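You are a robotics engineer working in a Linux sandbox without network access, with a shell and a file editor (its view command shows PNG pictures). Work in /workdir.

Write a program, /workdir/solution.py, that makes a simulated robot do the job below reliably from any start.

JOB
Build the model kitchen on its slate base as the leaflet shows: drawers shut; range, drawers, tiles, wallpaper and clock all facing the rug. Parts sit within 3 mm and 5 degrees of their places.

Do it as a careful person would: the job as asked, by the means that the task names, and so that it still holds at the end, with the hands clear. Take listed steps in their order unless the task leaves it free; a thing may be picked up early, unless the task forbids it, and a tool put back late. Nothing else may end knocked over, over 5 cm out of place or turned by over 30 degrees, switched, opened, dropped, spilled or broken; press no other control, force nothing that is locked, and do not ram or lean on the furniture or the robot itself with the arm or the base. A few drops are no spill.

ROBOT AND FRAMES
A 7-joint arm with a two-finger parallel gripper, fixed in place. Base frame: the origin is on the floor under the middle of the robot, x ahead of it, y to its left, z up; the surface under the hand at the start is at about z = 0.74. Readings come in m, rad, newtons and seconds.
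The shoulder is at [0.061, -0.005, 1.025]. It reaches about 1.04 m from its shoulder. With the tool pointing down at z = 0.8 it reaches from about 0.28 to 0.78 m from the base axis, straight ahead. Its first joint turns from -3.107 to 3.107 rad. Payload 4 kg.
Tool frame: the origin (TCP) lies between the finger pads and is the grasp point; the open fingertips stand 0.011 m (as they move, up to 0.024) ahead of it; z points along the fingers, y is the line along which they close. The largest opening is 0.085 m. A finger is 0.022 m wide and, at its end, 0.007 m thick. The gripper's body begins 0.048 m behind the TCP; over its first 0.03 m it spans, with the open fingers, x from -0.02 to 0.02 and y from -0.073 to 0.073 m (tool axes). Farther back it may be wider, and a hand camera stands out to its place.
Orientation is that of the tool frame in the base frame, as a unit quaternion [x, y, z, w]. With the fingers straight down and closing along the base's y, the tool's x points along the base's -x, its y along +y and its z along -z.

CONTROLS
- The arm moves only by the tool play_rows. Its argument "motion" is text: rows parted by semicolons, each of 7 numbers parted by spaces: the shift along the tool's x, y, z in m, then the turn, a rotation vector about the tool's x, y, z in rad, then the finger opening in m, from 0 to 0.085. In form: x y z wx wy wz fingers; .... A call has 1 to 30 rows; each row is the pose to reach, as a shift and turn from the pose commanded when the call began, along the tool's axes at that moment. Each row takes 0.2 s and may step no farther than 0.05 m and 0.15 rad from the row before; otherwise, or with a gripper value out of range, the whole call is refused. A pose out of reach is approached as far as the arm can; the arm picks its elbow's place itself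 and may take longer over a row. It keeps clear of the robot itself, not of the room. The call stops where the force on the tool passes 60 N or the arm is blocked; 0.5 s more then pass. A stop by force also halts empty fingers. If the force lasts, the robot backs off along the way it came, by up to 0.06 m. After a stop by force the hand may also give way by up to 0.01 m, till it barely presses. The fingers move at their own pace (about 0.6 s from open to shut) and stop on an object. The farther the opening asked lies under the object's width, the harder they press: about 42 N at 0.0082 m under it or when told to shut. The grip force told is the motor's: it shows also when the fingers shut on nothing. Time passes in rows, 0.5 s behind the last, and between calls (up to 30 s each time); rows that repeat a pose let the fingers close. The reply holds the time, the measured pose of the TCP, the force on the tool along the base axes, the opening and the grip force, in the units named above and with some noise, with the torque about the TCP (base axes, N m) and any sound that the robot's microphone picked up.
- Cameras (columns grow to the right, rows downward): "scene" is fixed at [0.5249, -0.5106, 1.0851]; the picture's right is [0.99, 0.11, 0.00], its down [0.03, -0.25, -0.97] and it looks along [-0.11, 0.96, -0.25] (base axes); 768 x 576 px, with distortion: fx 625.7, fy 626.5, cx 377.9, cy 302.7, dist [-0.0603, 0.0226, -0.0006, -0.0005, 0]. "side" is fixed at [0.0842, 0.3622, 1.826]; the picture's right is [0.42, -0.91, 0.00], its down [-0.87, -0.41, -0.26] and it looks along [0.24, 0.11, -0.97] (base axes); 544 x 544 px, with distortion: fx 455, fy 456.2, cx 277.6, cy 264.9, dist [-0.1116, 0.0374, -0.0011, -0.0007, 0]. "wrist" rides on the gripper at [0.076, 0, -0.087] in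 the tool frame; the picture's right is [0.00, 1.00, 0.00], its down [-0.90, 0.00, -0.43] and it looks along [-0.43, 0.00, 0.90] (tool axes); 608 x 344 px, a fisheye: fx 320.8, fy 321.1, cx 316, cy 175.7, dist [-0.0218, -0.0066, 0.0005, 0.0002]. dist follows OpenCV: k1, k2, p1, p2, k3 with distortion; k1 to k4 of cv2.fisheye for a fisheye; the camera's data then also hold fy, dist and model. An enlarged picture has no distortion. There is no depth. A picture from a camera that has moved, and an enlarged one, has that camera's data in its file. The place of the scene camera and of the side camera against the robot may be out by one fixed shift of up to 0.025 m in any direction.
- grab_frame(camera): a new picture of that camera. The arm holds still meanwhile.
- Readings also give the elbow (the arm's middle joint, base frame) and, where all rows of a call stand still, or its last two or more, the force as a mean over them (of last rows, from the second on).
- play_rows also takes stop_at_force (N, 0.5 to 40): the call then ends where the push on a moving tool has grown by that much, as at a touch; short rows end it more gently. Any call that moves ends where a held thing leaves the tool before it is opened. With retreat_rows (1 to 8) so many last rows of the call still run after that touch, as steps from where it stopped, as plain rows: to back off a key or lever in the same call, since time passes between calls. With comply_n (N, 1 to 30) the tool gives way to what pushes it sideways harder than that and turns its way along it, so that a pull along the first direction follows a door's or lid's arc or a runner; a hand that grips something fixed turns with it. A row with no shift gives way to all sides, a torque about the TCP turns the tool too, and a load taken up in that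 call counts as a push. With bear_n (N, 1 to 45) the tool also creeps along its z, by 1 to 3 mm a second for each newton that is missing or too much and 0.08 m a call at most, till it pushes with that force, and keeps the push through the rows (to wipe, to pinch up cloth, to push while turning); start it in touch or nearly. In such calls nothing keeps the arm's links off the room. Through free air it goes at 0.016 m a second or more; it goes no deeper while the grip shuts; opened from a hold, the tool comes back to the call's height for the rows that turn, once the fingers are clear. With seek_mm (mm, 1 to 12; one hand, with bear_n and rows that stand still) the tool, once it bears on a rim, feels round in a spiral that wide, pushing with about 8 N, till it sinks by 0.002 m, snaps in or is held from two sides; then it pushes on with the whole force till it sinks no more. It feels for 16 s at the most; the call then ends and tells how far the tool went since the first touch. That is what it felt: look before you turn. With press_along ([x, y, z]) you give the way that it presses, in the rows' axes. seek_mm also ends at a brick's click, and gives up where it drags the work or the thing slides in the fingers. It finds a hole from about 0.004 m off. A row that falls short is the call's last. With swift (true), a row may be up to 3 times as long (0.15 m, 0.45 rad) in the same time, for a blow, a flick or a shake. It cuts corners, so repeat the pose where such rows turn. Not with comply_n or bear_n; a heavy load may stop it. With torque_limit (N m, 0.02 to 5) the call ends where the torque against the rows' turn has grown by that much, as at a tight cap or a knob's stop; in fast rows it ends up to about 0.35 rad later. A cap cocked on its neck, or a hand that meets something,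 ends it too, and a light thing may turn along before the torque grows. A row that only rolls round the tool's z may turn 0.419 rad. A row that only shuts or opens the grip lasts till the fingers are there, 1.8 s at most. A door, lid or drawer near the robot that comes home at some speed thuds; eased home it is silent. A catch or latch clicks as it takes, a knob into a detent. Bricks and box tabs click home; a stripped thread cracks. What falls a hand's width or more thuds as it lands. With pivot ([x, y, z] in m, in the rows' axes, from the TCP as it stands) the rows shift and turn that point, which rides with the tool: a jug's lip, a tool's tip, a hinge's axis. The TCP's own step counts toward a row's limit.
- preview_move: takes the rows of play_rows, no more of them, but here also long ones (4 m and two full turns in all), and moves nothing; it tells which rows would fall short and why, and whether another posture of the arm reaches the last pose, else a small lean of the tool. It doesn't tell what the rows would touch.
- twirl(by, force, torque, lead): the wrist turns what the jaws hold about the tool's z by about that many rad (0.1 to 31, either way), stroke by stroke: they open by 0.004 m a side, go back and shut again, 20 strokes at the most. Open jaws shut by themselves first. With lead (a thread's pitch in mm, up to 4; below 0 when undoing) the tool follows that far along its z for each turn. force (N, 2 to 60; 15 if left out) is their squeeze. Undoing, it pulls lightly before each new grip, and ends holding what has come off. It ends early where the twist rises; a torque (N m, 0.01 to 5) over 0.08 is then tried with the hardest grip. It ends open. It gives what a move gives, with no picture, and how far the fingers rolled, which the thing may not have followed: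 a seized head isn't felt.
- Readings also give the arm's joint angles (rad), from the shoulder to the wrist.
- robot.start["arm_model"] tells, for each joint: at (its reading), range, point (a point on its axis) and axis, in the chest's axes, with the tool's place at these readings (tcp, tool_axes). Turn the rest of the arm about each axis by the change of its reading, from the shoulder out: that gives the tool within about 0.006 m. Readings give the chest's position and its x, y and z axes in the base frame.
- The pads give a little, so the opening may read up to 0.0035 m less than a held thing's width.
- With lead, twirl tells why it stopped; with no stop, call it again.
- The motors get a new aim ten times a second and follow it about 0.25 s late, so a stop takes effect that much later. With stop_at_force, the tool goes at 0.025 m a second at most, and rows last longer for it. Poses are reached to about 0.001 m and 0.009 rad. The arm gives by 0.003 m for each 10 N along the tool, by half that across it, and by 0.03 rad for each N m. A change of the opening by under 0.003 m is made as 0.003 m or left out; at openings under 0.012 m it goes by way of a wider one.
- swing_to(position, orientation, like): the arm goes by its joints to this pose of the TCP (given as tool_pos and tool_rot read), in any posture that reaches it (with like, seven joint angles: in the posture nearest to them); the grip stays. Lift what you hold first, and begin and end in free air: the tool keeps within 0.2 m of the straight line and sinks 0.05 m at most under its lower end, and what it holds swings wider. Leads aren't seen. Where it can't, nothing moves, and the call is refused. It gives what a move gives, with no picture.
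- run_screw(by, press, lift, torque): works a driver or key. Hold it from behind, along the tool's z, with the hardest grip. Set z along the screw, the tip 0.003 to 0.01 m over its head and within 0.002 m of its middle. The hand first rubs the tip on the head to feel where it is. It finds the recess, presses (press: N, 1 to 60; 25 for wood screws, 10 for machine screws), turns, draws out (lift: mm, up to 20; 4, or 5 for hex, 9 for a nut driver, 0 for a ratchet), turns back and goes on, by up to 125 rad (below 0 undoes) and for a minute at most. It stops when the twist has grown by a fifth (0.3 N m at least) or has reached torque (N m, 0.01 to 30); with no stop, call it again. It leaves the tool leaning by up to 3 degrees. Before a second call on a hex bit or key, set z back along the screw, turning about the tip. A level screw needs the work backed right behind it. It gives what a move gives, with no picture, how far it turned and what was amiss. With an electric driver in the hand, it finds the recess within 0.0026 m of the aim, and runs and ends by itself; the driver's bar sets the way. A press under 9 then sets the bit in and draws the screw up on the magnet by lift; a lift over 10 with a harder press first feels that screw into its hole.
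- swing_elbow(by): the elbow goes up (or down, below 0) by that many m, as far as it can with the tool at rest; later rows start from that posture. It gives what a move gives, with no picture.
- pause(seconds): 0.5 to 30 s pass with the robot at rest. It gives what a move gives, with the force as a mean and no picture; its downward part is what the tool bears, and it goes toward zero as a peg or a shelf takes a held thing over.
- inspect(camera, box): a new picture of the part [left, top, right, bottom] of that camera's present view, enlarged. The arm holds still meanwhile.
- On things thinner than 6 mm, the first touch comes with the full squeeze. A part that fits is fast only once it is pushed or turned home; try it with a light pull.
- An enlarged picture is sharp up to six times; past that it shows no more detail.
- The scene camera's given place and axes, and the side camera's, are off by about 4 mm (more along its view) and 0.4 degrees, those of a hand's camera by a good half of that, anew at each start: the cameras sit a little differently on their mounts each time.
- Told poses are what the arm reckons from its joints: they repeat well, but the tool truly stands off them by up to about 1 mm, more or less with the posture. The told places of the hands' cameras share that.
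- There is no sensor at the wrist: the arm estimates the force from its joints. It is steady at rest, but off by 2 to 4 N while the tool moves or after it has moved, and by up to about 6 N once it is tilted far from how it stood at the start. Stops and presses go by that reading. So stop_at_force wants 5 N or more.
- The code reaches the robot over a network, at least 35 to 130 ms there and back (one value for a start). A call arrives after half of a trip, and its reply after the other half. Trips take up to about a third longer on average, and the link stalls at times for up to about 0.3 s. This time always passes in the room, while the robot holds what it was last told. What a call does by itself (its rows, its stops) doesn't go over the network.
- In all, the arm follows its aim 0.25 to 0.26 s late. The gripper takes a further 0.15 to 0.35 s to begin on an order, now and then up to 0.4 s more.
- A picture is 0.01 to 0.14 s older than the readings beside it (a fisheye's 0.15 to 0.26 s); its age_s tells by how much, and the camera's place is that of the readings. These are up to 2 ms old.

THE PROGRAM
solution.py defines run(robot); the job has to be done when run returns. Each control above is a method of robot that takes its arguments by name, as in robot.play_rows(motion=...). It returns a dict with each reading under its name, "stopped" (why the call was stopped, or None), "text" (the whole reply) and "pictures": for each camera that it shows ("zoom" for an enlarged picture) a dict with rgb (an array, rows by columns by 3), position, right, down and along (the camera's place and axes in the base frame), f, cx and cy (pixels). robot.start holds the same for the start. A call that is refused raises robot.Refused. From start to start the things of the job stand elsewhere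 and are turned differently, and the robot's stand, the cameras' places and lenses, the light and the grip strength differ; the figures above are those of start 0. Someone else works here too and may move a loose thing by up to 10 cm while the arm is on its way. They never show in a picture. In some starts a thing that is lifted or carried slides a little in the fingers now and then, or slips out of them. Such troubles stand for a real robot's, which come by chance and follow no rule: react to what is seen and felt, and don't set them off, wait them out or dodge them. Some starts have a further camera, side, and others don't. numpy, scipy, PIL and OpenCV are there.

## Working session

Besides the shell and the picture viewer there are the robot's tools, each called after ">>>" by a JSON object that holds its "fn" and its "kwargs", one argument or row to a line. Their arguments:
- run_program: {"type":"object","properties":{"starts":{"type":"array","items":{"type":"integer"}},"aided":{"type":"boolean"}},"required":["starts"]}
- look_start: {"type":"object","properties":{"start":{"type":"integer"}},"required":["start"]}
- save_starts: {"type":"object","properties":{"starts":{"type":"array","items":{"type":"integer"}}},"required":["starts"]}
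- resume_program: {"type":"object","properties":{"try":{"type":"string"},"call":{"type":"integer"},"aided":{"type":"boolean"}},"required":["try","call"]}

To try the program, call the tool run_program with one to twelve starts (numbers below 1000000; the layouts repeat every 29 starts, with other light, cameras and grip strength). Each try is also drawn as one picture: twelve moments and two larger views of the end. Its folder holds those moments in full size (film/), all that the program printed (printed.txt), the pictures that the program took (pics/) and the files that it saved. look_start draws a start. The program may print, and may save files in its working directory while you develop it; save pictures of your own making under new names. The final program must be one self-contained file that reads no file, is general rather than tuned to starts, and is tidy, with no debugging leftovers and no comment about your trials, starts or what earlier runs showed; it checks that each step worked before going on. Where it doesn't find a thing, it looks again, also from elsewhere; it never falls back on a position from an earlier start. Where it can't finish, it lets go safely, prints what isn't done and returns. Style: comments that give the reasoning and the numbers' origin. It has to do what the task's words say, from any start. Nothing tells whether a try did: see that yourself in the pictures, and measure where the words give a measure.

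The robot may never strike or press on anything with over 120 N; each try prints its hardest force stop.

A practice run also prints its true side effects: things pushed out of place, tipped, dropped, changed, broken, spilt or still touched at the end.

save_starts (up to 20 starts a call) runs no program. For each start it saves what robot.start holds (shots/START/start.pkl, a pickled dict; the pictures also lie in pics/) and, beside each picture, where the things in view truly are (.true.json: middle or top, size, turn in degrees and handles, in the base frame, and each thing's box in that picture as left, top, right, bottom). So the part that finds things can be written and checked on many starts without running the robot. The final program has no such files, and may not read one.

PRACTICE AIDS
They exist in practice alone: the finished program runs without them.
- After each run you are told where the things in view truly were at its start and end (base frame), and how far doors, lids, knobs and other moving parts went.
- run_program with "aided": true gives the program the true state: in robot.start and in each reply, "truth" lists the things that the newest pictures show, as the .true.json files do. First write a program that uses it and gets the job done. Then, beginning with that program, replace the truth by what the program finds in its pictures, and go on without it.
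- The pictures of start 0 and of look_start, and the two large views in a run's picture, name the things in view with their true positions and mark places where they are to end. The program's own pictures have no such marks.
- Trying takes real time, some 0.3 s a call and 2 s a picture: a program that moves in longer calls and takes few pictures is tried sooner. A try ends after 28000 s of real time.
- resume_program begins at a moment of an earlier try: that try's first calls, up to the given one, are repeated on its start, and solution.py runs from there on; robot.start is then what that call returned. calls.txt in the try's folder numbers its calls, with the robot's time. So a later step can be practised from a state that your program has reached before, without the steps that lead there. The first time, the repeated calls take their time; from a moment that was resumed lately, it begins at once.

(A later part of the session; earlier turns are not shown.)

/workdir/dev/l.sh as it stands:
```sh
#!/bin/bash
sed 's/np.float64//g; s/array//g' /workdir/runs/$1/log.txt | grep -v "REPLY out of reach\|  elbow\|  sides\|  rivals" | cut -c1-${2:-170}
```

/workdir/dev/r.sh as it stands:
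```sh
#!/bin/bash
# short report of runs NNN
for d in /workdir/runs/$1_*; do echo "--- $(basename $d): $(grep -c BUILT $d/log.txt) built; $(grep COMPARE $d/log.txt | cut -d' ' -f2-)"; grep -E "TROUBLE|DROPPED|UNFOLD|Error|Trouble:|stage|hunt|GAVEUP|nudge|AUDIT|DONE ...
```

>>> {"fn": "run_program", "kwargs": {
  "starts": [58,59,60,61,62,63,64,65,66,67]
}}

```text
start 58: the program ran to its end; ended at 2489 s after 1784 calls; force stops 0; side effects: none; picture: runs/051_start58/film.png
truly, at the start (base frame, m): model range middle [0.253, 0.615, 0.778], turned -35.0 degrees; model hotplate lid middle [0.015, 0.649, 0.746], turned 38.0 degrees; model hotplate lid middle [0.074, 0.616, 0.746], turned 36.0 degrees; model scone board middle [0.518, 0.253, 0.749], turned -68.0 degrees; model unit carcass middle [0.241, 0.397, 0.776], turned -46.0 degrees; model worktop middle [0.138, 0.57, 0.744], turned -47.0 degrees; model drawer middle [0.59, 0.284, 0.749], turned 74.0 degrees; model drawer middle [0.618, 0.111, 0.749], turned 102.0 degrees; model drawer middle [0.42, 0.243, 0.749], turned 126.0 degrees; model unit carcass middle [0.111, 0.703, 0.776], turned -15.0 degrees; model worktop middle [0.187, 0.502, 0.744], turned -49.0 degrees; model drawer middle [0.349, 0.29, 0.749], turned 132.0 degrees; model drawer middle [0.674, 0.328, 0.749], turned 104.0 degrees; model drawer middle [0.602, 0.428, 0.749], turned 71.0 degrees; model tile panel middle [0.332, 0.76, 0.81], turned -26.0 degrees; model wallpaper wall middle [0.351, 0.8, 0.843], turned -26.0 degrees
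truly, at the end (base frame, m): model range middle [0.405, 0.448, 0.8], turned -45.0 degrees; model hotplate lid middle [0.437, 0.415, 0.84], turned 67.0 degrees; model hotplate lid middle [0.409, 0.443, 0.84], turned 36.0 degrees; model scone board middle [0.376, 0.478, 0.843], turned 21.0 degrees; model unit carcass middle [0.339, 0.518, 0.798], turned -45.0 degrees; model worktop middle [0.473, 0.379, 0.835], turned -45.0 degrees; model drawer middle [0.336, 0.515, 0.78], turned -45.0 degrees; model drawer middle [0.472, 0.378, 0.819], turned -45.0 degrees; model drawer middle [0.472, 0.379, 0.799], turned -45.0 degrees; model unit carcass middle [0.475, 0.381, 0.798], turned -45.0 degrees; model worktop middle [0.338, 0.517, 0.835], turned -45.0 degrees; model drawer middle [0.473, 0.378, 0.78], turned -45.0 degrees; model drawer middle [0.335, 0.516, 0.819], turned -45.0 degrees; model drawer middle [0.336, 0.515, 0.799], turned -45.0 degrees; model tile panel middle [0.427, 0.469, 0.81], turned -45.0 degrees; model wallpaper wall middle [0.441, 0.484, 0.843], turned -45.0 degrees
Built in: carcass (1 of 20).
Built in: carcass (2 of 20).
Built in: drawer (3 of 20).
Built in: drawer (4 of 20).
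Built in: drawer (5 of 20).
Built in: drawer (6 of 20).
Setback: the drawer has been moved.
Built in: drawer (7 of 20).
Built in: drawer (8 of 20).
Built in: worktop (9 of 20).
Built in: worktop (10 of 20).
Built in: range (11 of 20).
Built in: scone board (12 of 20).
Built in: hotplate lid (13 of 20).
Built in: hotplate lid (14 of 20).
Built in: tile panel (15 of 20).
Built in: mantel (16 of 20).
Built in: plant (17 of 20).
Built in: vase (18 of 20).
Built in: clock (19 of 20).
Built in: wallpaper wall (20 of 20).

start 59: the program ran to its end; ended at 3108 s after 2024 calls; force stops 0; side effects: none; picture: runs/051_start59/film.png
truly, at the start (base frame, m): model range middle [0.49, 0.638, 0.778], turned -36.0 degrees; model hotplate lid middle [0.115, 0.484, 0.746], turned -29.0 degrees; model hotplate lid middle [0.256, 0.538, 0.746], turned -5.0 degrees; model scone board middle [0.764, -0.015, 0.749], turned 69.0 degrees; model unit carcass middle [0.084, 0.413, 0.776], turned 158.0 degrees; model worktop middle [0.275, 0.305, 0.744], turned 27.0 degrees; model drawer middle [0.415, 0.097, 0.749], turned 52.0 degrees; model drawer middle [0.592, 0.068, 0.749], turned -44.0 degrees; model drawer middle [0.641, 0.124, 0.749], turned -52.0 degrees; model unit carcass middle [0.315, 0.415, 0.776], turned 8.0 degrees; model worktop middle [0.159, 0.347, 0.744], turned -83.0 degrees; model drawer middle [0.544, -0.03, 0.749], turned 177.0 degrees; model drawer middle [0.332, 0.171, 0.749], turned -98.0 degrees; model drawer middle [0.696, 0.039, 0.749], turned -123.0 degrees; model tile panel middle [0.378, 0.501, 0.81], turned -45.0 degrees; model wallpaper wall middle [0.41, 0.533, 0.843], turned -45.0 degrees
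truly, at the end (base frame, m): model range middle [0.476, 0.236, 0.8], turned -45.0 degrees; model hotplate lid middle [0.481, 0.231, 0.84], turned -134.0 degrees; model hotplate lid middle [0.508, 0.204, 0.84], turned 175.0 degrees; model scone board middle [0.447, 0.265, 0.843], turned 55.0 degrees; model unit carcass middle [0.546, 0.169, 0.798], turned -44.0 degrees; model worktop middle [0.408, 0.303, 0.835], turned -45.0 degrees; model drawer middle [0.544, 0.166, 0.799], turned -44.0 degrees; model drawer middle [0.406, 0.303, 0.799], turned -45.0 degrees; model drawer middle [0.543, 0.166, 0.819], turned -44.0 degrees; model unit carcass middle [0.41, 0.305, 0.798], turned -45.0 degrees; model worktop middle [0.545, 0.166, 0.835], turned -44.0 degrees; model drawer middle [0.544, 0.166, 0.78], turned -44.0 degrees; model drawer middle [0.406, 0.303, 0.819], turned -45.0 degrees; model drawer middle [0.407, 0.302, 0.78], turned -45.0 degrees; model tile panel middle [0.499, 0.257, 0.81], turned -45.0 degrees; model wallpaper wall middle [0.512, 0.271, 0.843], turned -45.0 degrees
Built in: carcass (1 of 20).
Built in: carcass (2 of 20).
Built in: drawer (3 of 20).
Built in: drawer (4 of 20).
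Built in: drawer (5 of 20).
Setback: the arm stopped (stopped in row 8: the held thing left the tool; the commanded pose is now the measured one).
Built in: drawer (6 of 20).
Built in: drawer (7 of 20).
Built in: drawer (8 of 20).
Built in: worktop (9 of 20).
Built in: worktop (10 of 20).
Built in: range (11 of 20).
Built in: scone board (12 of 20).
Built in: hotplate lid (13 of 20).
Built in: hotplate lid (14 of 20).
Built in: tile panel (15 of 20).
Built in: mantel (16 of 20).
Built in: plant (17 of 20).
Setback: the vase does not show in the fingers.
Setback: the vase has been let down as it hung.
Built in: vase (18 of 20).
Built in: clock (19 of 20).
Built in: wallpaper wall (20 of 20).

start 60: the program ran to its end; ended at 3257 s after 2228 calls; force stops 0; side effects: none; picture: runs/051_start60/film.png
truly, at the start (base frame, m): model range middle [0.24, 0.498, 0.778], turned -42.0 degrees; model hotplate lid middle [0.104, 0.578, 0.746], turned -17.0 degrees; model hotplate lid middle [0.166, 0.646, 0.746], turned 100.0 degrees; model scone board middle [0.773, 0.106, 0.749], turned 61.0 degrees; model unit carcass middle [0.275, 0.285, 0.776], turned -153.0 degrees; model worktop middle [0.216, 0.404, 0.744], turned -7.0 degrees; model drawer middle [0.575, 0.007, 0.749], turned -113.0 degrees; model drawer middle [0.52, 0.135, 0.749], turned -167.0 degrees; model drawer middle [0.629, 0.237, 0.749], turned 150.0 degrees; model unit carcass middle [0.466, 0.686, 0.776], turned 7.0 degrees; model worktop middle [0.149, 0.47, 0.744], turned 48.0 degrees; model drawer middle [0.379, 0.189, 0.749], turned 139.0 degrees; model drawer middle [0.692, 0.115, 0.749], turned -135.0 degrees; model drawer middle [0.737, 0.193, 0.749], turned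 -147.0 degrees; model tile panel middle [0.327, 0.618, 0.81], turned -47.0 degrees; model wallpaper wall middle [0.36, 0.648, 0.843], turned -47.0 degrees
truly, at the end (base frame, m): model range middle [0.441, 0.342, 0.8], turned -45.0 degrees; model hotplate lid middle [0.446, 0.338, 0.84], turned -106.0 degrees; model hotplate lid middle [0.473, 0.31, 0.84], turned -4.0 degrees; model scone board middle [0.412, 0.371, 0.843], turned 31.0 degrees; model unit carcass middle [0.374, 0.412, 0.798], turned -45.0 degrees; model worktop middle [0.373, 0.411, 0.835], turned -45.0 degrees; model drawer middle [0.371, 0.409, 0.78], turned -45.0 degrees; model drawer middle [0.371, 0.409, 0.799], turned -45.0 degrees; model drawer middle [0.371, 0.409, 0.819], turned -45.0 degrees; model unit carcass middle [0.511, 0.275, 0.798], turned -45.0 degrees; model worktop middle [0.51, 0.273, 0.835], turned -45.0 degrees; model drawer middle [0.509, 0.272, 0.819], turned -45.0 degrees; model drawer middle [0.508, 0.272, 0.799], turned -45.0 degrees; model drawer middle [0.509, 0.272, 0.78], turned -45.0 degrees; model tile panel middle [0.463, 0.363, 0.81], turned -45.0 degrees; model wallpaper wall middle [0.477, 0.378, 0.843], turned -45.0 degrees
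Built in: carcass (1 of 20).
Built in: carcass (2 of 20).
Setback: the drawer does not show in the fingers.
Setback: the drawer has been let down as it hung.
Setback: the drawer caught on the carcass.
Built in: drawer (3 of 20).
Setback: the drawer has been moved.
Built in: drawer (4 of 20).
Built in: drawer (5 of 20).
Built in: drawer (6 of 20).
Built in: drawer (7 of 20).
Built in: drawer (8 of 20).
Built in: worktop (9 of 20).
Setback: the arm stopped (stopped in row 1: the held thing left the tool; the commanded pose is now the measured one).
Built in: worktop (10 of 20).
Built in: range (11 of 20).
Built in: scone board (12 of 20).
Built in: hotplate lid (13 of 20).
Built in: hotplate lid (14 of 20).
Built in: tile panel (15 of 20).
Built in: mantel (16 of 20).
Built in: plant (17 of 20).
Setback: the arm stopped (stopped in row 8: the held thing left the tool; the commanded pose is now the measured one).
Built in: vase (18 of 20).
Built in: clock (19 of 20).
Built in: wallpaper wall (20 of 20).

start 61: the program ran to its end; ended at 2634 s after 1756 calls; force stops 0; side effects: none; picture: runs/051_start61/film.png
truly, at the start (base frame, m): model range middle [0.244, 0.611, 0.778], turned -45.0 degrees; model hotplate lid middle [0.191, 0.514, 0.746], turned -107.0 degrees; model hotplate lid middle [0.177, 0.712, 0.746], turned 141.0 degrees; model scone board middle [0.68, 0.162, 0.749], turned 16.0 degrees; model unit carcass middle [0.036, 0.625, 0.776], turned -74.0 degrees; model worktop middle [0.086, 0.473, 0.744], turned -25.0 degrees; model drawer middle [0.41, 0.183, 0.749], turned 11.0 degrees; model drawer middle [0.495, 0.206, 0.749], turned -40.0 degrees; model drawer middle [0.337, 0.234, 0.749], turned 124.0 degrees;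 model unit carcass middle [0.141, 0.601, 0.776], turned 173.0 degrees; model worktop middle [0.182, 0.398, 0.744], turned -64.0 degrees; model drawer middle [0.478, 0.127, 0.749], turned -53.0 degrees; model drawer middle [0.548, 0.043, 0.749], turned -128.0 degrees; model drawer middle [0.576, 0.248, 0.749], turned -169.0 degrees; model tile panel middle [0.302, 0.709, 0.81], turned -35.0 degrees; model wallpaper wall middle [0.328, 0.746, 0.843], turned -35.0 degrees
truly, at the end (base frame, m): model range middle [0.371, 0.413, 0.8], turned -45.0 degrees; model hotplate lid middle [0.375, 0.408, 0.84], turned -107.0 degrees; model hotplate lid middle [0.403, 0.38, 0.84], turned -174.0 degrees; model scone board middle [0.341, 0.443, 0.843], turned 121.0 degrees; model unit carcass middle [0.304, 0.483, 0.798], turned -45.0 degrees; model worktop middle [0.302, 0.482, 0.835], turned -45.0 degrees; model drawer middle [0.438, 0.343, 0.78], turned -45.0 degrees; model drawer middle [0.3, 0.48, 0.819], turned -45.0 degrees; model drawer middle [0.438, 0.343, 0.819], turned -45.0 degrees; model unit carcass middle [0.441, 0.346, 0.798], turned -45.0 degrees; model worktop middle [0.439, 0.344, 0.835], turned -45.0 degrees; model drawer middle [0.438, 0.343, 0.799], turned -45.0 degrees; model drawer middle [0.301, 0.48, 0.78], turned -45.0 degrees; model drawer middle [0.301, 0.48, 0.799], turned -45.0 degrees; model tile panel middle [0.392, 0.434, 0.81], turned -45.0 degrees; model wallpaper wall middle [0.406, 0.449, 0.843], turned -45.0 degrees
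Built in: carcass (1 of 20).
Built in: carcass (2 of 20).
Built in: drawer (3 of 20).
Built in: drawer (4 of 20).
Built in: drawer (5 of 20).
Built in: drawer (6 of 20).
Built in: drawer (7 of 20).
Built in: drawer (8 of 20).
Built in: worktop (9 of 20).
Built in: worktop (10 of 20).
Built in: range (11 of 20).
Built in: scone board (12 of 20).
Built in: hotplate lid (13 of 20).
Built in: hotplate lid (14 of 20).
Built in: tile panel (15 of 20).
Built in: mantel (16 of 20).
Built in: plant (17 of 20).
Built in: vase (18 of 20).
Built in: clock (19 of 20).
Setback: the wallpaper wall does not go into its place.
Built in: wallpaper wall (20 of 20).

start 62: the program ran to its end; ended at 2576 s after 1805 calls; force stops 0; side effects: none; picture: runs/051_start62/film.png
truly, at the start (base frame, m): model range middle [0.353, 0.567, 0.778], turned -46.0 degrees; model hotplate lid middle [0.185, 0.539, 0.746], turned -133.0 degrees; model hotplate lid middle [0.231, 0.435, 0.746], turned 75.0 degrees; model scone board middle [0.733, 0.265, 0.749], turned 146.0 degrees; model unit carcass middle [0.267, 0.502, 0.776], turned -12.0 degrees; model worktop middle [0.324, 0.328, 0.744], turned -146.0 degrees; model drawer middle [0.537, 0.152, 0.749], turned -46.0 degrees; model drawer middle [0.378, 0.254, 0.749], turned 89.0 degrees; model drawer middle [0.579, 0.215, 0.749], turned -75.0 degrees; model unit carcass middle [0.474, 0.717, 0.776], turned -117.0 degrees; model worktop middle [0.176, 0.637, 0.744], turned -55.0 degrees; model drawer middle [0.835, 0.215, 0.749], turned 120.0 degrees; model drawer middle [0.762, 0.098, 0.749], turned 141.0 degrees; model drawer middle [0.65, 0.122, 0.749], turned 86.0 degrees; model tile panel middle [0.377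, 0.642, 0.81], turned -44.0 degrees; model wallpaper wall middle [0.409, 0.674, 0.843], turned -44.0 degrees
truly, at the end (base frame, m): model range middle [0.477, 0.377, 0.8], turned -45.0 degrees; model hotplate lid middle [0.481, 0.374, 0.84], turned 152.0 degrees; model hotplate lid middle [0.509, 0.346, 0.84], turned -30.0 degrees; model scone board middle [0.447, 0.407, 0.843], turned 117.0 degrees; model unit carcass middle [0.409, 0.447, 0.798], turned -45.0 degrees; model worktop middle [0.545, 0.309, 0.835], turned 135.0 degrees; model drawer middle [0.407, 0.444, 0.78], turned -45.0 degrees; model drawer middle [0.406, 0.444, 0.799], turned -45.0 degrees; model drawer middle [0.543, 0.308, 0.799], turned -45.0 degrees; model unit carcass middle [0.547, 0.31, 0.798], turned -45.0 degrees; model worktop middle [0.408, 0.446, 0.835], turned -45.0 degrees; model drawer middle [0.544, 0.308, 0.819], turned -45.0 degrees; model drawer middle [0.407, 0.444, 0.819], turned -45.0 degrees; model drawer middle [0.544, 0.308, 0.78], turned -45.0 degrees; model tile panel middle [0.498, 0.398, 0.81], turned -45.0 degrees; model wallpaper wall middle [0.512, 0.413, 0.843], turned -45.0 degrees
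Built in: carcass (1 of 20).
Built in: carcass (2 of 20).
Built in: drawer (3 of 20).
Built in: drawer (4 of 20).
Built in: drawer (5 of 20).
Built in: drawer (6 of 20).
Built in: drawer (7 of 20).
Built in: drawer (8 of 20).
Built in: worktop (9 of 20).
Built in: worktop (10 of 20).
Built in: range (11 of 20).
Built in: scone board (12 of 20).
Built in: hotplate lid (13 of 20).
Built in: hotplate lid (14 of 20).
Built in: tile panel (15 of 20).
Built in: mantel (16 of 20).
Built in: plant (17 of 20).
Built in: vase (18 of 20).
Built in: clock (19 of 20).
Built in: wallpaper wall (20 of 20).

start 63: the program ran to its end; ended at 2583 s after 1767 calls; force stops 0; side effects: none; picture: runs/051_start63/film.png
truly, at the start (base frame, m): model range middle [0.433, 0.762, 0.778], turned -32.0 degrees; model hotplate lid middle [0.075, 0.517, 0.746], turned 118.0 degrees; model hotplate lid middle [0.173, 0.36, 0.746], turned 86.0 degrees; model scone board middle [0.63, 0.273, 0.749], turned -39.0 degrees; model unit carcass middle [0.283, 0.289, 0.776], turned -71.0 degrees; model worktop middle [0.098, 0.6, 0.744], turned -163.0 degrees; model drawer middle [0.557, 0.235, 0.749], turned -174.0 degrees; model drawer middle [0.657, 0.191, 0.749], turned 146.0 degrees; model drawer middle [0.357, 0.211, 0.749], turned 43.0 degrees; model unit carcass middle [0.192, 0.455, 0.776], turned -171.0 degrees; model worktop middle [0.247, 0.568, 0.744], turned 106.0 degrees; model drawer middle [0.476, 0.132, 0.749], turned -27.0 degrees; model drawer middle [0.642, 0.088, 0.749], turned -126.0 degrees; model drawer middle [0.717, 0.143, 0.749], turned -47.0 degrees; model tile panel middle [0.329, 0.622, 0.81], turned -47.0 degrees; model wallpaper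 wall middle [0.362, 0.653, 0.843], turned -47.0 degrees
truly, at the end (base frame, m): model range middle [0.405, 0.378, 0.8], turned -45.0 degrees; model hotplate lid middle [0.41, 0.373, 0.84], turned 118.0 degrees; model hotplate lid middle [0.437, 0.346, 0.84], turned -5.0 degrees; model scone board middle [0.376, 0.407, 0.843], turned 51.0 degrees; model unit carcass middle [0.339, 0.447, 0.798], turned -45.0 degrees; model worktop middle [0.337, 0.446, 0.835], turned 135.0 degrees; model drawer middle [0.473, 0.307, 0.78], turned -45.0 degrees; model drawer middle [0.474, 0.307, 0.799], turned -45.0 degrees; model drawer middle [0.336, 0.445, 0.819], turned -45.0 degrees; model unit carcass middle [0.476, 0.31, 0.798], turned -45.0 degrees; model worktop middle [0.475, 0.309, 0.835], turned -45.0 degrees; model drawer middle [0.336, 0.445, 0.799], turned -45.0 degrees; model drawer middle [0.336, 0.445, 0.78], turned -45.0 degrees; model drawer middle [0.474, 0.307, 0.819], turned -45.0 degrees; model tile panel middle [0.428, 0.398, 0.81], turned -45.0 degrees; model wallpaper wall middle [0.441, 0.413, 0.843], turned -45.0 degrees
Built in: carcass (1 of 20).
Built in: carcass (2 of 20).
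Built in: drawer (3 of 20).
Built in: drawer (4 of 20).
Built in: drawer (5 of 20).
Setback: the drawer has been moved.
Built in: drawer (6 of 20).
Built in: drawer (7 of 20).
Built in: drawer (8 of 20).
Built in: worktop (9 of 20).
Built in: worktop (10 of 20).
Setback: the arm stopped (short of its aim).
Setback: the range has been let down as it hung.
Built in: range (11 of 20).
Built in: scone board (12 of 20).
Built in: hotplate lid (13 of 20).
Built in: hotplate lid (14 of 20).
Built in: tile panel (15 of 20).
Built in: mantel (16 of 20).
Built in: plant (17 of 20).
Built in: vase (18 of 20).
Built in: clock (19 of 20).
Built in: wallpaper wall (20 of 20).

start 64: the program ran to its end; ended at 2539 s after 1790 calls; force stops 0; side effects: none; picture: runs/051_start64/film.png
truly, at the start (base frame, m): model range middle [0.177, 0.675, 0.778], turned -27.0 degrees; model hotplate lid middle [0.075, 0.636, 0.746], turned 75.0 degrees; model hotplate lid middle [0.026, 0.563, 0.746], turned -53.0 degrees; model scone board middle [0.586, 0.399, 0.749], turned -102.0 degrees; model unit carcass middle [0.082, 0.76, 0.776], turned -61.0 degrees; model worktop middle [0.27, 0.286, 0.744], turned -75.0 degrees; model drawer middle [0.423, 0.253, 0.749], turned -175.0 degrees; model drawer middle [0.498, 0.339, 0.749], turned -178.0 degrees; model drawer middle [0.496, 0.082, 0.749], turned -116.0 degrees; model unit carcass middle [0.127, 0.574, 0.776], turned -55.0 degrees; model worktop middle [0.15, 0.428, 0.744], turned -24.0 degrees; model drawer middle [0.592, 0.16, 0.749], turned 64.0 degrees; model drawer middle [0.504, 0.195, 0.749], turned -125.0 degrees; model drawer middle [0.617, 0.256, 0.749], turned 166.0 degrees; model tile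 panel middle [0.284, 0.759, 0.81], turned -27.0 degrees; model wallpaper wall middle [0.305, 0.799, 0.843], turned -27.0 degrees
truly, at the end (base frame, m): model range middle [0.334, 0.448, 0.8], turned -45.0 degrees; model hotplate lid middle [0.339, 0.444, 0.84], turned 75.0 degrees; model hotplate lid middle [0.366, 0.416, 0.84], turned -24.0 degrees; model scone board middle [0.305, 0.479, 0.843], turned -12.0 degrees; model unit carcass middle [0.405, 0.381, 0.798], turned -45.0 degrees; model worktop middle [0.404, 0.38, 0.835], turned -45.0 degrees; model drawer middle [0.402, 0.378, 0.799], turned -45.0 degrees; model drawer middle [0.403, 0.378, 0.819], turned -45.0 degrees; model drawer middle [0.266, 0.515, 0.78], turned -45.0 degrees; model unit carcass middle [0.269, 0.518, 0.798], turned -45.0 degrees; model worktop middle [0.267, 0.516, 0.835], turned -45.0 degrees; model drawer middle [0.402, 0.378, 0.78], turned -45.0 degrees; model drawer middle [0.266, 0.515, 0.799], turned -45.0 degrees; model drawer middle [0.265, 0.515, 0.819], turned -45.0 degrees; model tile panel middle [0.357, 0.469, 0.81], turned -45.0 degrees; model wallpaper wall middle [0.371, 0.483, 0.843], turned -45.0 degrees
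Built in: carcass (1 of 20).
Built in: carcass (2 of 20).
Built in: drawer (3 of 20).
Built in: drawer (4 of 20).
Built in: drawer (5 of 20).
Built in: drawer (6 of 20).
Setback: the drawer does not show in the fingers.
Setback: the drawer has been let down as it hung.
Built in: drawer (7 of 20).
Built in: drawer (8 of 20).
Setback: the worktop did not stay where it was put.
Built in: worktop (9 of 20).
Built in: worktop (10 of 20).
Built in: range (11 of 20).
Built in: scone board (12 of 20).
Built in: hotplate lid (13 of 20).
Built in: hotplate lid (14 of 20).
Built in: tile panel (15 of 20).
Built in: mantel (16 of 20).
Built in: plant (17 of 20).
Built in: vase (18 of 20).
Built in: clock (19 of 20).
Built in: wallpaper wall (20 of 20).

start 65: the program ran to its end; ended at 2501 s after 1668 calls; force stops 0; side effects: none; picture: runs/051_start65/film.png
truly, at the start (base frame, m): model range middle [0.149, 0.62, 0.778], turned -44.0 degrees; model hotplate lid middle [0.044, 0.577, 0.746], turned 139.0 degrees; model hotplate lid middle [0.316, 0.754, 0.746], turned 165.0 degrees; model scone board middle [0.56, 0.307, 0.749], turned -9.0 degrees; model unit carcass middle [0.121, 0.518, 0.776], turned 173.0 degrees; model worktop middle [0.045, 0.46, 0.744], turned 175.0 degrees; model drawer middle [0.434, 0.14, 0.749], turned 10.0 degrees; model drawer middle [0.468, 0.066, 0.749], turned -130.0 degrees; model drawer middle [0.469, 0.296, 0.749], turned 43.0 degrees; model unit carcass middle [0.113, 0.38, 0.776], turned -47.0 degrees; model worktop middle [-0.036, 0.533, 0.744], turned -151.0 degrees; model drawer middle [0.197, 0.304, 0.749], turned -168.0 degrees; model drawer middle [0.328, 0.174, 0.749], turned 147.0 degrees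; model drawer middle [0.668, 0.244, 0.749], turned 74.0 degrees; model tile panel middle [0.179, 0.688, 0.81], turned -41.0 degrees; model wallpaper wall middle [0.209, 0.722, 0.843], turned -41.0 degrees
truly, at the end (base frame, m): model range middle [0.3, 0.413, 0.8], turned -45.0 degrees; model hotplate lid middle [0.304, 0.408, 0.84], turned 139.0 degrees; model hotplate lid middle [0.332, 0.38, 0.84], turned 180.0 degrees; model scone board middle [0.27, 0.443, 0.843], turned 82.0 degrees; model unit carcass middle [0.37, 0.346, 0.798], turned -45.0 degrees; model worktop middle [0.231, 0.482, 0.835], turned 135.0 degrees; model drawer middle [0.23, 0.48, 0.819], turned -45.0 degrees; model drawer middle [0.367, 0.343, 0.78], turned -45.0 degrees; model drawer middle [0.229, 0.48, 0.78], turned -45.0 degrees; model unit carcass middle [0.233, 0.483, 0.798], turned -45.0 degrees; model worktop middle [0.369, 0.344, 0.835], turned 135.0 degrees; model drawer middle [0.368, 0.342, 0.819], turned -45.0 degrees; model drawer middle [0.367, 0.343, 0.799], turned -45.0 degrees; model drawer middle [0.23, 0.48, 0.799], turned -45.0 degrees; model tile panel middle [0.321, 0.434, 0.81], turned -45.0 degrees; model wallpaper wall middle [0.335, 0.449, 0.843], turned -45.0 degrees
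Built in: carcass (1 of 20).
Built in: carcass (2 of 20).
Built in: drawer (3 of 20).
Built in: drawer (4 of 20).
Built in: drawer (5 of 20).
Built in: drawer (6 of 20).
Built in: drawer (7 of 20).
Built in: drawer (8 of 20).
Built in: worktop (9 of 20).
Built in: worktop (10 of 20).
Built in: range (11 of 20).
Built in: scone board (12 of 20).
Built in: hotplate lid (13 of 20).
Built in: hotplate lid (14 of 20).
Built in: tile panel (15 of 20).
Built in: mantel (16 of 20).
Built in: plant (17 of 20).
Built in: vase (18 of 20).
Built in: clock (19 of 20).
Built in: wallpaper wall (20 of 20).

start 66: the program ran to its end; ended at 3020 s after 1945 calls; force stops 0; side effects: none; picture: runs/051_start66/film.png
truly, at the start (base frame, m): model range middle [0.232, 0.656, 0.778], turned -39.0 degrees; model hotplate lid middle [0.062, 0.662, 0.746], turned -33.0 degrees; model hotplate lid middle [-0.015, 0.7, 0.746], turned -89.0 degrees; model scone board middle [0.272, 0.305, 0.749], turned -126.0 degrees; model unit carcass middle [0.102, 0.718, 0.776], turned 34.0 degrees; model worktop middle [0.0, 0.569, 0.744], turned 87.0 degrees; model drawer middle [0.427, 0.13, 0.749], turned 144.0 degrees; model drawer middle [0.463, 0.277, 0.749], turned -42.0 degrees; model drawer middle [0.53, 0.424, 0.749], turned 90.0 degrees; model unit carcass middle [0.117, 0.602, 0.776], turned -21.0 degrees; model worktop middle [0.092, 0.519, 0.744], turned 136.0 degrees; model drawer middle [0.21, 0.358, 0.749], turned 12.0 degrees; model drawer middle [0.365, 0.207, 0.749], turned 4.0 degrees; model drawer middle [0.574, 0.266, 0.749], turned 110.0 degrees; model tile panel middle [0.283, 0.739, 0.81], turned -33.0 degrees; model wallpaper wall middle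 [0.307, 0.776, 0.843], turned -33.0 degrees
truly, at the end (base frame, m): model range middle [0.335, 0.449, 0.8], turned -45.0 degrees; model hotplate lid middle [0.339, 0.445, 0.84], turned -33.0 degrees; model hotplate lid middle [0.367, 0.417, 0.84], turned -95.0 degrees; model scone board middle [0.305, 0.478, 0.843], turned -81.0 degrees; model unit carcass middle [0.405, 0.381, 0.798], turned -45.0 degrees; model worktop middle [0.403, 0.38, 0.835], turned -45.0 degrees; model drawer middle [0.402, 0.378, 0.799], turned -45.0 degrees; model drawer middle [0.265, 0.516, 0.78], turned -45.0 degrees; model drawer middle [0.266, 0.515, 0.819], turned -45.0 degrees; model unit carcass middle [0.268, 0.518, 0.798], turned -45.0 degrees; model worktop middle [0.267, 0.517, 0.835], turned 135.0 degrees; model drawer middle [0.266, 0.515, 0.799], turned -45.0 degrees; model drawer middle [0.402, 0.378, 0.78], turned -45.0 degrees; model drawer middle [0.402, 0.378, 0.819], turned -45.0 degrees; model tile panel middle [0.357, 0.469, 0.81], turned -45.0 degrees; model wallpaper wall middle [0.37, 0.484, 0.843], turned -45.0 degrees
Built in: carcass (1 of 20).
Built in: carcass (2 of 20).
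Built in: drawer (3 of 20).
Built in: drawer (4 of 20).
Built in: drawer (5 of 20).
Built in: drawer (6 of 20).
Built in: drawer (7 of 20).
Built in: drawer (8 of 20).
Built in: worktop (9 of 20).
Setback: the arm stopped (stopped in row 8: the held thing left the tool; the commanded pose is now the measured one).
Built in: worktop (10 of 20).
Built in: range (11 of 20).
Built in: scone board (12 of 20).
Built in: hotplate lid (13 of 20).
Setback: the arm stopped (stopped in row 8: the held thing left the tool; the commanded pose is now the measured one).
Built in: hotplate lid (14 of 20).
Built in: tile panel (15 of 20).
Built in: mantel (16 of 20).
Built in: plant (17 of 20).
Built in: vase (18 of 20).
Built in: clock (19 of 20).
Setback: the arm stopped (stopped in row 5: the held thing left the tool; the commanded pose is now the measured one).
Setback: the arm stopped (short of its aim).
Setback: the arm stopped (short of its aim).
Built in: wallpaper wall (20 of 20).

start 67: the program ran to its end; ended at 3401 s after 1505 calls; force stops 0; side effects: none; picture: runs/051_start67/film.png
truly, at the start (base frame, m): model range middle [0.362, 0.8, 0.778], turned 171.0 degrees; model hotplate lid middle [0.229, 0.595, 0.746], turned -142.0 degrees; model hotplate lid middle [-0.086, 0.627, 0.746], turned 175.0 degrees; model scone board middle [0.524, 0.291, 0.749], turned 138.0 degrees; model unit carcass middle [0.126, 0.635, 0.776], turned -42.0 degrees; model worktop middle [0.068, 0.728, 0.744], turned -41.0 degrees; model drawer middle [0.505, 0.211, 0.749], turned 142.0 degrees; model drawer middle [0.404, 0.215, 0.749], turned 34.0 degrees; model drawer middle [0.559, 0.406, 0.749], turned 86.0 degrees; model unit carcass middle [0.164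, 0.428, 0.776], turned -32.0 degrees; model worktop middle [0.099, 0.502, 0.744], turned -5.0 degrees; model drawer middle [0.222, 0.345, 0.749], turned -119.0 degrees; model drawer middle [0.559, 0.128, 0.749], turned 34.0 degrees; model drawer middle [0.743, 0.328, 0.749], turned 62.0 degrees; model tile panel middle [0.241, 0.717, 0.81], turned -43.0 degrees; model wallpaper wall middle [0.272, 0.749, 0.843], turned -43.0 degrees
truly, at the end (base frame, m): model range middle [0.362, 0.8, 0.778], turned 171.0 degrees; model hotplate lid middle [0.229, 0.595, 0.746], turned -142.0 degrees; model hotplate lid middle [-0.086, 0.627, 0.746], turned 175.0 degrees; model scone board middle [0.524, 0.291, 0.749], turned 138.0 degrees; model unit carcass middle [0.405, 0.381, 0.798], turned -45.0 degrees; model worktop middle [0.068, 0.728, 0.744], turned -41.0 degrees; model drawer middle [0.505, 0.211, 0.749], turned 142.0 degrees; model drawer middle [0.266, 0.515, 0.78], turned -45.0 degrees; model drawer middle [0.559, 0.406, 0.749], turned 86.0 degrees; model unit carcass middle [0.268, 0.518, 0.798], turned -45.0 degrees; model worktop middle [0.099, 0.502, 0.744], turned -5.0 degrees; model drawer middle [0.222, 0.345, 0.749], turned -119.0 degrees; model drawer middle [0.559, 0.128, 0.749], turned 34.0 degrees; model drawer middle [0.743, 0.328, 0.749], turned 62.0 degrees; model tile panel middle [0.241, 0.717, 0.81], turned -43.0 degrees; model wallpaper wall middle [0.272, 0.749, 0.843], turned -43.0 degrees
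Built in: carcass (1 of 20).
Built in: carcass (2 of 20).
Built in: drawer (3 of 20).
Setback: the drawer has been moved.
Setback: the drawer has been moved.
Setback: the drawer is nowhere to be seen.
Setback: the drawer is nowhere to be seen.
```

```bash
cd /workdir; bash dev/r.sh 051 | cut -c1-150; bash dev/l.sh 051_start67 200 | tail -70
```

```text
--- 051_start58: 20 built; COMPARE []
[632] stage drawer 0.39 [ 0. 0. -1.] 0 [-0. -0. 1.] [0. 0. 1.]
[739] UNFOLD [0.67, 0.459, -0.051, 2.201, 0.368, -0.042, -0.295]
[759] stage drawer 0.37 [ 0. 0. -1.] 0 [ 0. -0. 1.] [0. 0. 1.]
[770] TROUBLE the drawer has been moved
[844] stage drawer 0.38 [ 0. 0. -1.] 0 [-0. -0. 1.] [0. 0. 1.]
[976] stage drawer 0.37 [ 0. 0. -1.] 0 [ 0. -0. 1.] [0. 0. 1.]
[2468] DONE
--- 051_start59: 20 built; COMPARE []
[961] TROUBLE SLIP
[962] DROPPED drawer at [176.41 -73.78 25.08]
[1011] hunt#92 drawer 0.89 -> 0.83 [174.85 -76.48 -13.4 ] up [-0. -0. 1.]
[1415] stage range 0.88 [ 0. 0.21 -0.98] -12 [ 0. -0. 1.] [0. 0. 1.]
[2188] TROUBLE the vase does not show in the fingers
[2211] TROUBLE the vase has been let down as it hung
[2252] hunt#302 vase 0.75 -> 0.70 [-243.22 52.21 -12.88] up [-0. -0.98 -0.19]
[2282] stage vase 0.18 [0. 1. 0.09] 0 [ 0. -0.98 -0.19] [ 0. -1. -0.04]
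[2350] stage vase 1.34 [ 0. 0.87 -0.5 ] 0 [-0. -1. -0.04] [0. 0. 1.]
[3088] DONE
--- 051_start60: 20 built; COMPARE []
[453] stage carcass 0.72 [ 0. 0.42 -0.91] 0 [ 0. -0. 1.] [0. 0. 1.]
[582] TROUBLE the drawer does not show in the fingers
[605] TROUBLE the drawer has been let down as it hung
[649] hunt#49 drawer 0.87 -> 0.73 [ 300.81 -113.35 -13.4 ] up [-0. 0. 1.]
[741] TROUBLE the drawer caught on the carcass
[968] UNFOLD [1.271, 0.41, 0.312, 2.342, 0.051, -0.103, -0.281]
[989] TROUBLE the drawer has been moved
[1109] UNFOLD [1.302, 0.349, 0.349, 2.318, 0.478, -0.021, -0.702]
[1255] UNFOLD [0.042, 0.466, -0.421, 2.271, 0.267, -0.051, 0.133]
[1493] TROUBLE SLIP
[1494] DROPPED worktop at [ -99.94 -100.07 20.48]
[1570] hunt#218 worktop 0.58 -> 0.81 [-114.12 -102.25 -5.34] up [0.28 0.19 0.94]
[2332] stage vase 1.47 [-0.07 -0.82 -0.57] -4 [-0. -0. 1.] [0. 0. 1.]
[2374] TROUBLE SLIP
[2375] DROPPED vase at [259.64 -59.76 13.75]
[2420] hunt#354 vase 0.77 -> 0.69 [263.89 -57.06 -12.89] up [ 0. -0.98 -0.19]
[2450] stage vase 0.18 [0. 1. 0.09] 0 [-0. -0.98 -0.19] [ 0. -1. -0.04]
[2515] stage vase 0.93 [ 0. 0.77 -0.64] 0 [-0. -1. -0.04] [0. 0. 1.]
[3231] DONE
--- 051_start61: 20 built; COMPARE []
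[868] UNFOLD [0.539, 0.403, -0.195, 2.351, -0.253, -0.131, 0.353]
[945] UNFOLD [0.599, 0.337, -0.113, 2.327, 0.216, -0.042, -0.126]
[969] stage drawer 0.49 [ 0. 0. -1.] 0 [-0. -0. 1.] [0. 0. 1.]
[2348] TROUBLE the wallpaper wall does not go into its place
[2609] DONE
--- 051_start62: 20 built; COMPARE []
[403] stage range 1.01 [ 0. 0. -1.] 0 [-0. -0. 1.] [0. 0. 1.]
[444] swing rack 1 18.0 [124.83 -0.95 48.73] [-0.64 0.07 -0.76] 4.0
[500] group rack [(0.51), (0.34), (0.23), (0.18)] 0.81 [-3.61 -7.35 0. ]
[593] swing rack 1 -12.678631587844754 [125. 0. 48.93] [-0.64 0. -0.77] -0.0
[642] group rack [(0.53), (0.36), (0.25), (0.25)] 0.86 [ 3.87 2.26 -0. ]
[735] UNFOLD [1.164, 0.471, 0.23, 2.187, 0.213, -0.019, -0.412]
[983] stage drawer 0.38 [ 0. 0. -1.] 0 [-0. -0. 1.] [0. 0. 1.]
[2557] DONE
--- 051_start63: 20 built; COMPARE []
[560] UNFOLD [1.527, 0.442, 0.454, 2.295, 0.15, -0.045, -0.525]
[736] TROUBLE the drawer has been moved
[857] UNFOLD [0.351, 0.417, -0.216, 2.325, 0.384, -0.106, -0.131]
[931] UNFOLD [0.257, 0.37, -0.332, 2.297, 0.281, -0.016, -0.031]
[1162] stage range 2.09 [-0.46 0.41 -0.79] 24 [-0. -0. 1.] [0. 0. 1.]
[1219] TROUBLE the arm stopped (short of its aim)
[1231] TROUBLE the range has been let down as it hung
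[1278] hunt#188 range 0.86 -> 0.73 [-313.55 -9.96 16.4 ] up [ 0. -0. 1.]
[2561] DONE
--- 051_start64: 20 built; COMPARE []
[766] UNFOLD [0.915, 0.396, 0.045, 2.358, -0.248, -0.136, 0.154]
[807] TROUBLE the drawer does not show in the fingers
[824] TROUBLE the drawer has been let down as it hung
[868] hunt#111 drawer 0.92 -> 0.79 [280.4 7.09 -13.4 ] up [ 0. -0. 1.]
[956] UNFOLD [0.977, 0.333, 0.134, 2.337, 0.127, -0.051, -0.206]
[1084] TROUBLE the worktop did not stay where it was put
[1151] hunt#168 worktop 0.69 -> 0.84 [-96.22 18.29 76.67] up [-0. 0.16 0.99]
[2517] DONE
--- 051_start65: 20 built; COMPARE []
[603] UNFOLD [1.339, 0.459, -0.271, 2.236, -1.682, -0.478, 1.023]
[699] UNFOLD [0.796, 0.651, -1.058, 2.199, 1.508, 0.937, -2.077]
[2475] DONE
--- 051_start66: 20 built; COMPARE []
[799] UNFOLD [0.948, 0.394, 0.096, 2.358, -0.028, -0.129, -0.051]
[883] UNFOLD [1.002, 0.33, 0.162, 2.337, 0.312, -0.044, -0.393]
[905] stage drawer 0.36 [ 0. 0. -1.] 0 [ 0. -0. 1.] [0. 0. 1.]
[1131] TROUBLE SLIP
[1132] DROPPED worktop at [ 96.68 12.95 102.21]
[1185] hunt#170 worktop 0.58 -> 0.90 [96.33 4.21 75.17] up [-0.01 -0.2 0.98]
[1527] TROUBLE SLIP
[1528] DROPPED hotplate lid at [-162.83 -78.72 17.42]
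[1569] hunt#242 hotplate lid 0.83 -> 0.77 [-165.98 -79.45 -16.5 ] up [-0. 0. 1.]
[2383] TROUBLE SLIP
[2384] DROPPED wallpaper wall at [-251.03 218.28 93.88]
[2387] TROUBLE the arm stopped (short of its aim)
[2390] TROUBLE the arm stopped (short of its aim)
[2416] group rack [(0.46), (0.44), (0.31), (0.19)] 0.81 [0.98 0.87 0. ]
[2999] DONE
--- 051_start67: 3 built; COMPARE ['draw 3.4mm 1deg']
[622] TROUBLE the drawer has been moved
[701] TROUBLE the drawer has been moved
[797] hunt#65 drawer 0.59 -> 0.42 [384.97 -55.16 -13.4 ] up [-0. -0. 1.]
[824] hunt#71 drawer 0.32 -> 0.24 [ 350.92 -194.79 12.14] up [-0.85 0.49 -0.18]
[874] hunt#74 drawer 0.32 -> 0.23 [ 368.52 -198.25 10.14] up [-0.29 0.91 -0.28]
[964] hunt#86 drawer 0.31 -> 0.27 [433.06 195.87 1.5 ] up [ 0. -1. 0.]
[1016] hunt#89 drawer 0.28 -> 0.16 [ 409.01 -169.14 -11.83] up [ 0.03 -0.09 -1. ]
[1061] hunt#92 drawer 0.28 -> 0.29 [150.18 -16.87 9.05] up [-0.01 -0.97 0.26]
[1112] hunt#95 drawer 0.27 -> 0.22 [ 505.15 -165.12 11.67] up [0.98 0.21 0.04]
[1158] hunt#98 drawer 0.27 -> 0.00 [ 409.92 -167.55 -14.09] up [-0. -0.03 -1. ]
[1397] hunt#123 drawer 0.46 -> 0.27 [-430.62 -178.25 3.12] up [ 0.02 -0.98 0.18]
[1471] hunt#126 drawer 0.45 -> 0.00 [ 232.43 -210.96 -14.09] up [ 0. -0.03 -1. ]
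[1512] hunt#129 drawer 0.44 -> 0.35 [372.13 216.79 -4.81] up [-0. 0.04 -1. ]
[1550] hunt#132 drawer 0.44 -> 0.29 [473.6 304.52 10.82] up [-0.31 0.93 0.19]
[1598] hunt#135 drawer 0.43 -> 0.25 [-433.29 -200.66 4.03] up [-1. -0.06 -0. ]
[1598] TROUBLE the drawer is nowhere to be seen
[1674] hunt#142 drawer 0.64 -> 0.42 [384.97 -55.23 -13.4 ] up [-0. 0. 1.]
[1724] hunt#145 drawer 0.32 -> 0.28 [347.74 -39.95 2.48] up [ 0.01 0.99 -0.16]
[1770] hunt#148 drawer 0.32 -> 0.26 [ 378.6 -102.79 8.99] up [-0.2 -0.97 0.12]
[1818] hunt#151 drawer 0.30 -> 0.19 [436.45 16.7 5.96] up [-0.2 -0.92 -0.35]
[1862] hunt#154 drawer 0.30 -> 0.26 [ 416.14 -117.91 -14.11] up [ 0.04 -0.02 -1. ]
[1961] hunt#166 drawer 0.36 -> 0.23 [445.78 165.77 0.91] up [ 0.01 -0.99 -0.14]
[2010] hunt#169 drawer 0.30 -> 0.26 [300.1 89.99 11.24] up [ 0.49 -0.84 -0.25]
[2056] hunt#172 drawer 0.30 -> 0.00 [ 411.3 -162.57 -14.09] up [ 0. -0.03 -1. ]
[2108] hunt#175 drawer 0.28 -> 0.29 [141.79 -7.53 10.1 ] up [-0. 1. 0.]
[2155] hunt#178 drawer 0.27 -> 0.00 [275.41 82.77 1.5 ] up [-0. -1. 0.]
[2389] hunt#203 drawer 0.52 -> 0.42 [371.99 220.59 -1.47] up [ 0.47 0.04 -0.88]
[2438] hunt#206 drawer 0.44 -> 0.18 [-436.8 -204.57 11.87] up [ 0.47 -0.85 -0.24]
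[2490] hunt#209 drawer 0.44 -> 0.27 [457.34 280.67 4.01] up [ 0.32 0.41 -0.85]
[2519] hunt#212 drawer 0.43 -> 0.00 [466.5 307.57 1.5 ] up [-0. 1. 0.]
[2555] hunt#215 drawer 0.43 -> 0.27 [ 38.46 163.45 12.24] up [-0. -1. 0.]
[2555] TROUBLE the drawer is nowhere to be seen
[2622] hunt#222 drawer 0.59 -> 0.27 [394.93 -50.11 2.63] up [ 0.01 1. -0.04]
[2662] hunt#225 drawer 0.43 -> 0.29 [388.18 -53.13 -7.07] up [-0.27 0.05 -0.96]
[2705] hunt#228 drawer 0.35 -> 0.00 [ 415.43 -115.66 -14.09] up [-0. -0.03 -1. ]
[2749] hunt#231 drawer 0.34 -> 0.23 [352.55 -40.46 1.5 ] up [-0. 1. -0.]
[2800] hunt#234 drawer 0.30 -> 0.22 [463.97 27.87 -3.18] up [ 0.49 -0.01 -0.87]
[2889] hunt#246 drawer 0.40 -> 0.29 [543.03 68.78 4.35] up [ 0. -1. -0.09]
[2944] hunt#249 drawer 0.30 -> 0.00 [249.69 -44.63 1.5 ] up [-0. 1. -0.]
[2979] hunt#252 drawer 0.28 -> 0.14 [162.74 -14.07 2.55] up [-0.04 1. 0. ]
[3190] hunt#277 drawer 0.54 -> 0.37 [-453.73 -199.11 9.17] up [ 0.3 -0.95 0.05]
[3272] hunt#280 drawer 0.54 -> 0.24 [377.97 219.41 -10.63] up [-0.04 0.04 1. ]
[3284] hunt#286 drawer 0.48 -> 0.24 [459.39 284.73 1.14] up [ 0.36 -0.45 -0.82]
[3336] hunt#289 drawer 0.48 -> 0.22 [-442.69 -195.27 15.57] up [-0.68 0.71 -0.21]
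[3378] hunt#292 drawer 0.47 -> 0.31 [465.27 323.17 13.85] up [-0.9 -0.41 0.16]
[3378] TROUBLE the drawer is nowhere to be seen
<run_path>.Trouble: the drawer is nowhere to be seen
[797]   doubt 0.43
[797] hunt#65 drawer 0.59 -> 0.42 [384.97 -55.16 -13.4 ] up [-0. -0.  1.]
[824] hunt#71 drawer 0.32 -> 0.24 [ 350.92 -194.79   12.14] up [-0.85  0.49 -0.18]
[874] hunt#74 drawer 0.32 -> 0.23 [ 368.52 -198.25   10.14] up [-0.29  0.91 -0.28]
[964] hunt#86 drawer 0.31 -> 0.27 [433.06 195.87   1.5 ] up [ 0. -1.  0.]
[1016] hunt#89 drawer 0.28 -> 0.16 [ 409.01 -169.14  -11.83] up [ 0.03 -0.09 -1.  ]
[1061] hunt#92 drawer 0.28 -> 0.29 [150.18 -16.87   9.05] up [-0.01 -0.97  0.26]
[1112] hunt#95 drawer 0.27 -> 0.22 [ 505.15 -165.12   11.67] up [0.98 0.21 0.04]
[1158] hunt#98 drawer 0.27 -> 0.00 [ 409.92 -167.55  -14.09] up [-0.   -0.03 -1.  ]
[1397] hunt#123 drawer 0.46 -> 0.27 [-430.62 -178.25    3.12] up [ 0.02 -0.98  0.18]
[1471] hunt#126 drawer 0.45 -> 0.00 [ 232.43 -210.96  -14.09] up [ 0.   -0.03 -1.  ]
[1512] hunt#129 drawer 0.44 -> 0.35 [372.13 216.79  -4.81] up [-0.    0.04 -1.  ]
[1550] hunt#132 drawer 0.44 -> 0.29 [473.6  304.52  10.82] up [-0.31  0.93  0.19]
[1598] hunt#135 drawer 0.43 -> 0.25 [-433.29 -200.66    4.03] up [-1.   -0.06 -0.  ]
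[1598] TROUBLE the drawer is nowhere to be seen
[1674] hunt#142 drawer 0.64 -> 0.42 [384.97 -55.23 -13.4 ] up [-0.  0.  1.]
[1724] hunt#145 drawer 0.32 -> 0.28 [347.74 -39.95   2.48] up [ 0.01  0.99 -0.16]
[1770] hunt#148 drawer 0.32 -> 0.26 [ 378.6  -102.79    8.99] up [-0.2  -0.97  0.12]
[1818] hunt#151 drawer 0.30 -> 0.19 [436.45  16.7    5.96] up [-0.2  -0.92 -0.35]
[1862] hunt#154 drawer 0.30 -> 0.26 [ 416.14 -117.91  -14.11] up [ 0.04 -0.02 -1.  ]
[1961] hunt#166 drawer 0.36 -> 0.23 [445.78 165.77   0.91] up [ 0.01 -0.99 -0.14]
[2010] hunt#169 drawer 0.30 -> 0.26 [300.1   89.99  11.24] up [ 0.49 -0.84 -0.25]
[2056] hunt#172 drawer 0.30 -> 0.00 [ 411.3  -162.57  -14.09] up [ 0.   -0.03 -1.  ]
[2108] hunt#175 drawer 0.28 -> 0.29 [141.79  -7.53  10.1 ] up [-0.  1.  0.]
[2155] hunt#178 drawer 0.27 -> 0.00 [275.41  82.77   1.5 ] up [-0. -1.  0.]
[2389] hunt#203 drawer 0.52 -> 0.42 [371.99 220.59  -1.47] up [ 0.47  0.04 -0.88]
[2438] hunt#206 drawer 0.44 -> 0.18 [-436.8  -204.57   11.87] up [ 0.47 -0.85 -0.24]
[2490] hunt#209 drawer 0.44 -> 0.27 [457.34 280.67   4.01] up [ 0.32  0.41 -0.85]
[2519] hunt#212 drawer 0.43 -> 0.00 [466.5  307.57   1.5 ] up [-0.  1.  0.]
[2555] hunt#215 drawer 0.43 -> 0.27 [ 38.46 163.45  12.24] up [-0. -1.  0.]
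[2555] TROUBLE the drawer is nowhere to be seen
[2622] hunt#222 drawer 0.59 -> 0.27 [394.93 -50.11   2.63] up [ 0.01  1.   -0.04]
[2662] hunt#225 drawer 0.43 -> 0.29 [388.18 -53.13  -7.07] up [-0.27  0.05 -0.96]
[2705] hunt#228 drawer 0.35 -> 0.00 [ 415.43 -115.66  -14.09] up [-0.   -0.03 -1.  ]
[2749] hunt#231 drawer 0.34 -> 0.23 [352.55 -40.46   1.5 ] up [-0.  1. -0.]
[2800] hunt#234 drawer 0.30 -> 0.22 [463.97  27.87  -3.18] up [ 0.49 -0.01 -0.87]
[2889] hunt#246 drawer 0.40 -> 0.29 [543.03  68.78   4.35] up [ 0.   -1.   -0.09]
[2944] hunt#249 drawer 0.30 -> 0.00 [249.69 -44.63   1.5 ] up [-0.  1. -0.]
[2979] hunt#252 drawer 0.28 -> 0.14 [162.74 -14.07   2.55] up [-0.04  1.    0.  ]
[3190] hunt#277 drawer 0.54 -> 0.37 [-453.73 -199.11    9.17] up [ 0.3  -0.95  0.05]
[3272]   doubt 0.62
[3272] hunt#280 drawer 0.54 -> 0.24 [377.97 219.41 -10.63] up [-0.04  0.04  1.  ]
[3284] hunt#286 drawer 0.48 -> 0.24 [459.39 284.73   1.14] up [ 0.36 -0.45 -0.82]
[3336] hunt#289 drawer 0.48 -> 0.22 [-442.69 -195.27   15.57] up [-0.68  0.71 -0.21]
[3378] hunt#292 drawer 0.47 -> 0.31 [465.27 323.17  13.85] up [-0.9  -0.41  0.16]
[3378] TROUBLE the drawer is nowhere to be seen
[3378] Traceback (most recent call last):
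  File "/workdir/src/l_job.py", line 299, in build_all
    self.recover()
    ~~~~~~~~~~~~^^
  File "/workdir/src/l_job.py", line 289, in recover
    self.find_again(thing, fallen)
    ~~~~~~~~~~~~~~~^^^^^^^^^^^^^^^
  File "/workdir/src/g_scout.py", line 324, in find_again
    raise Trouble(f"the {kind.name} is nowhere to be seen")
<run_path>.Trouble: the drawer is nowhere to be seen

During handling of the above exception, another exception occurred:

Traceback (most recent call last):
  File "solution.py", line 6, in run
    b.build_all(); log('DONE')
    ~~~~~~~~~~~^^
  File "/workdir/src/l_job.py", line 318, in build_all
    log("TROUBLE", trouble)  # DEV
    ~~~^^^^^^^^^^^^^^^^^^^^
  File "<string>", line 62, in log
KeyboardInterrupt: dev abort

[3401] CPU 1219
```

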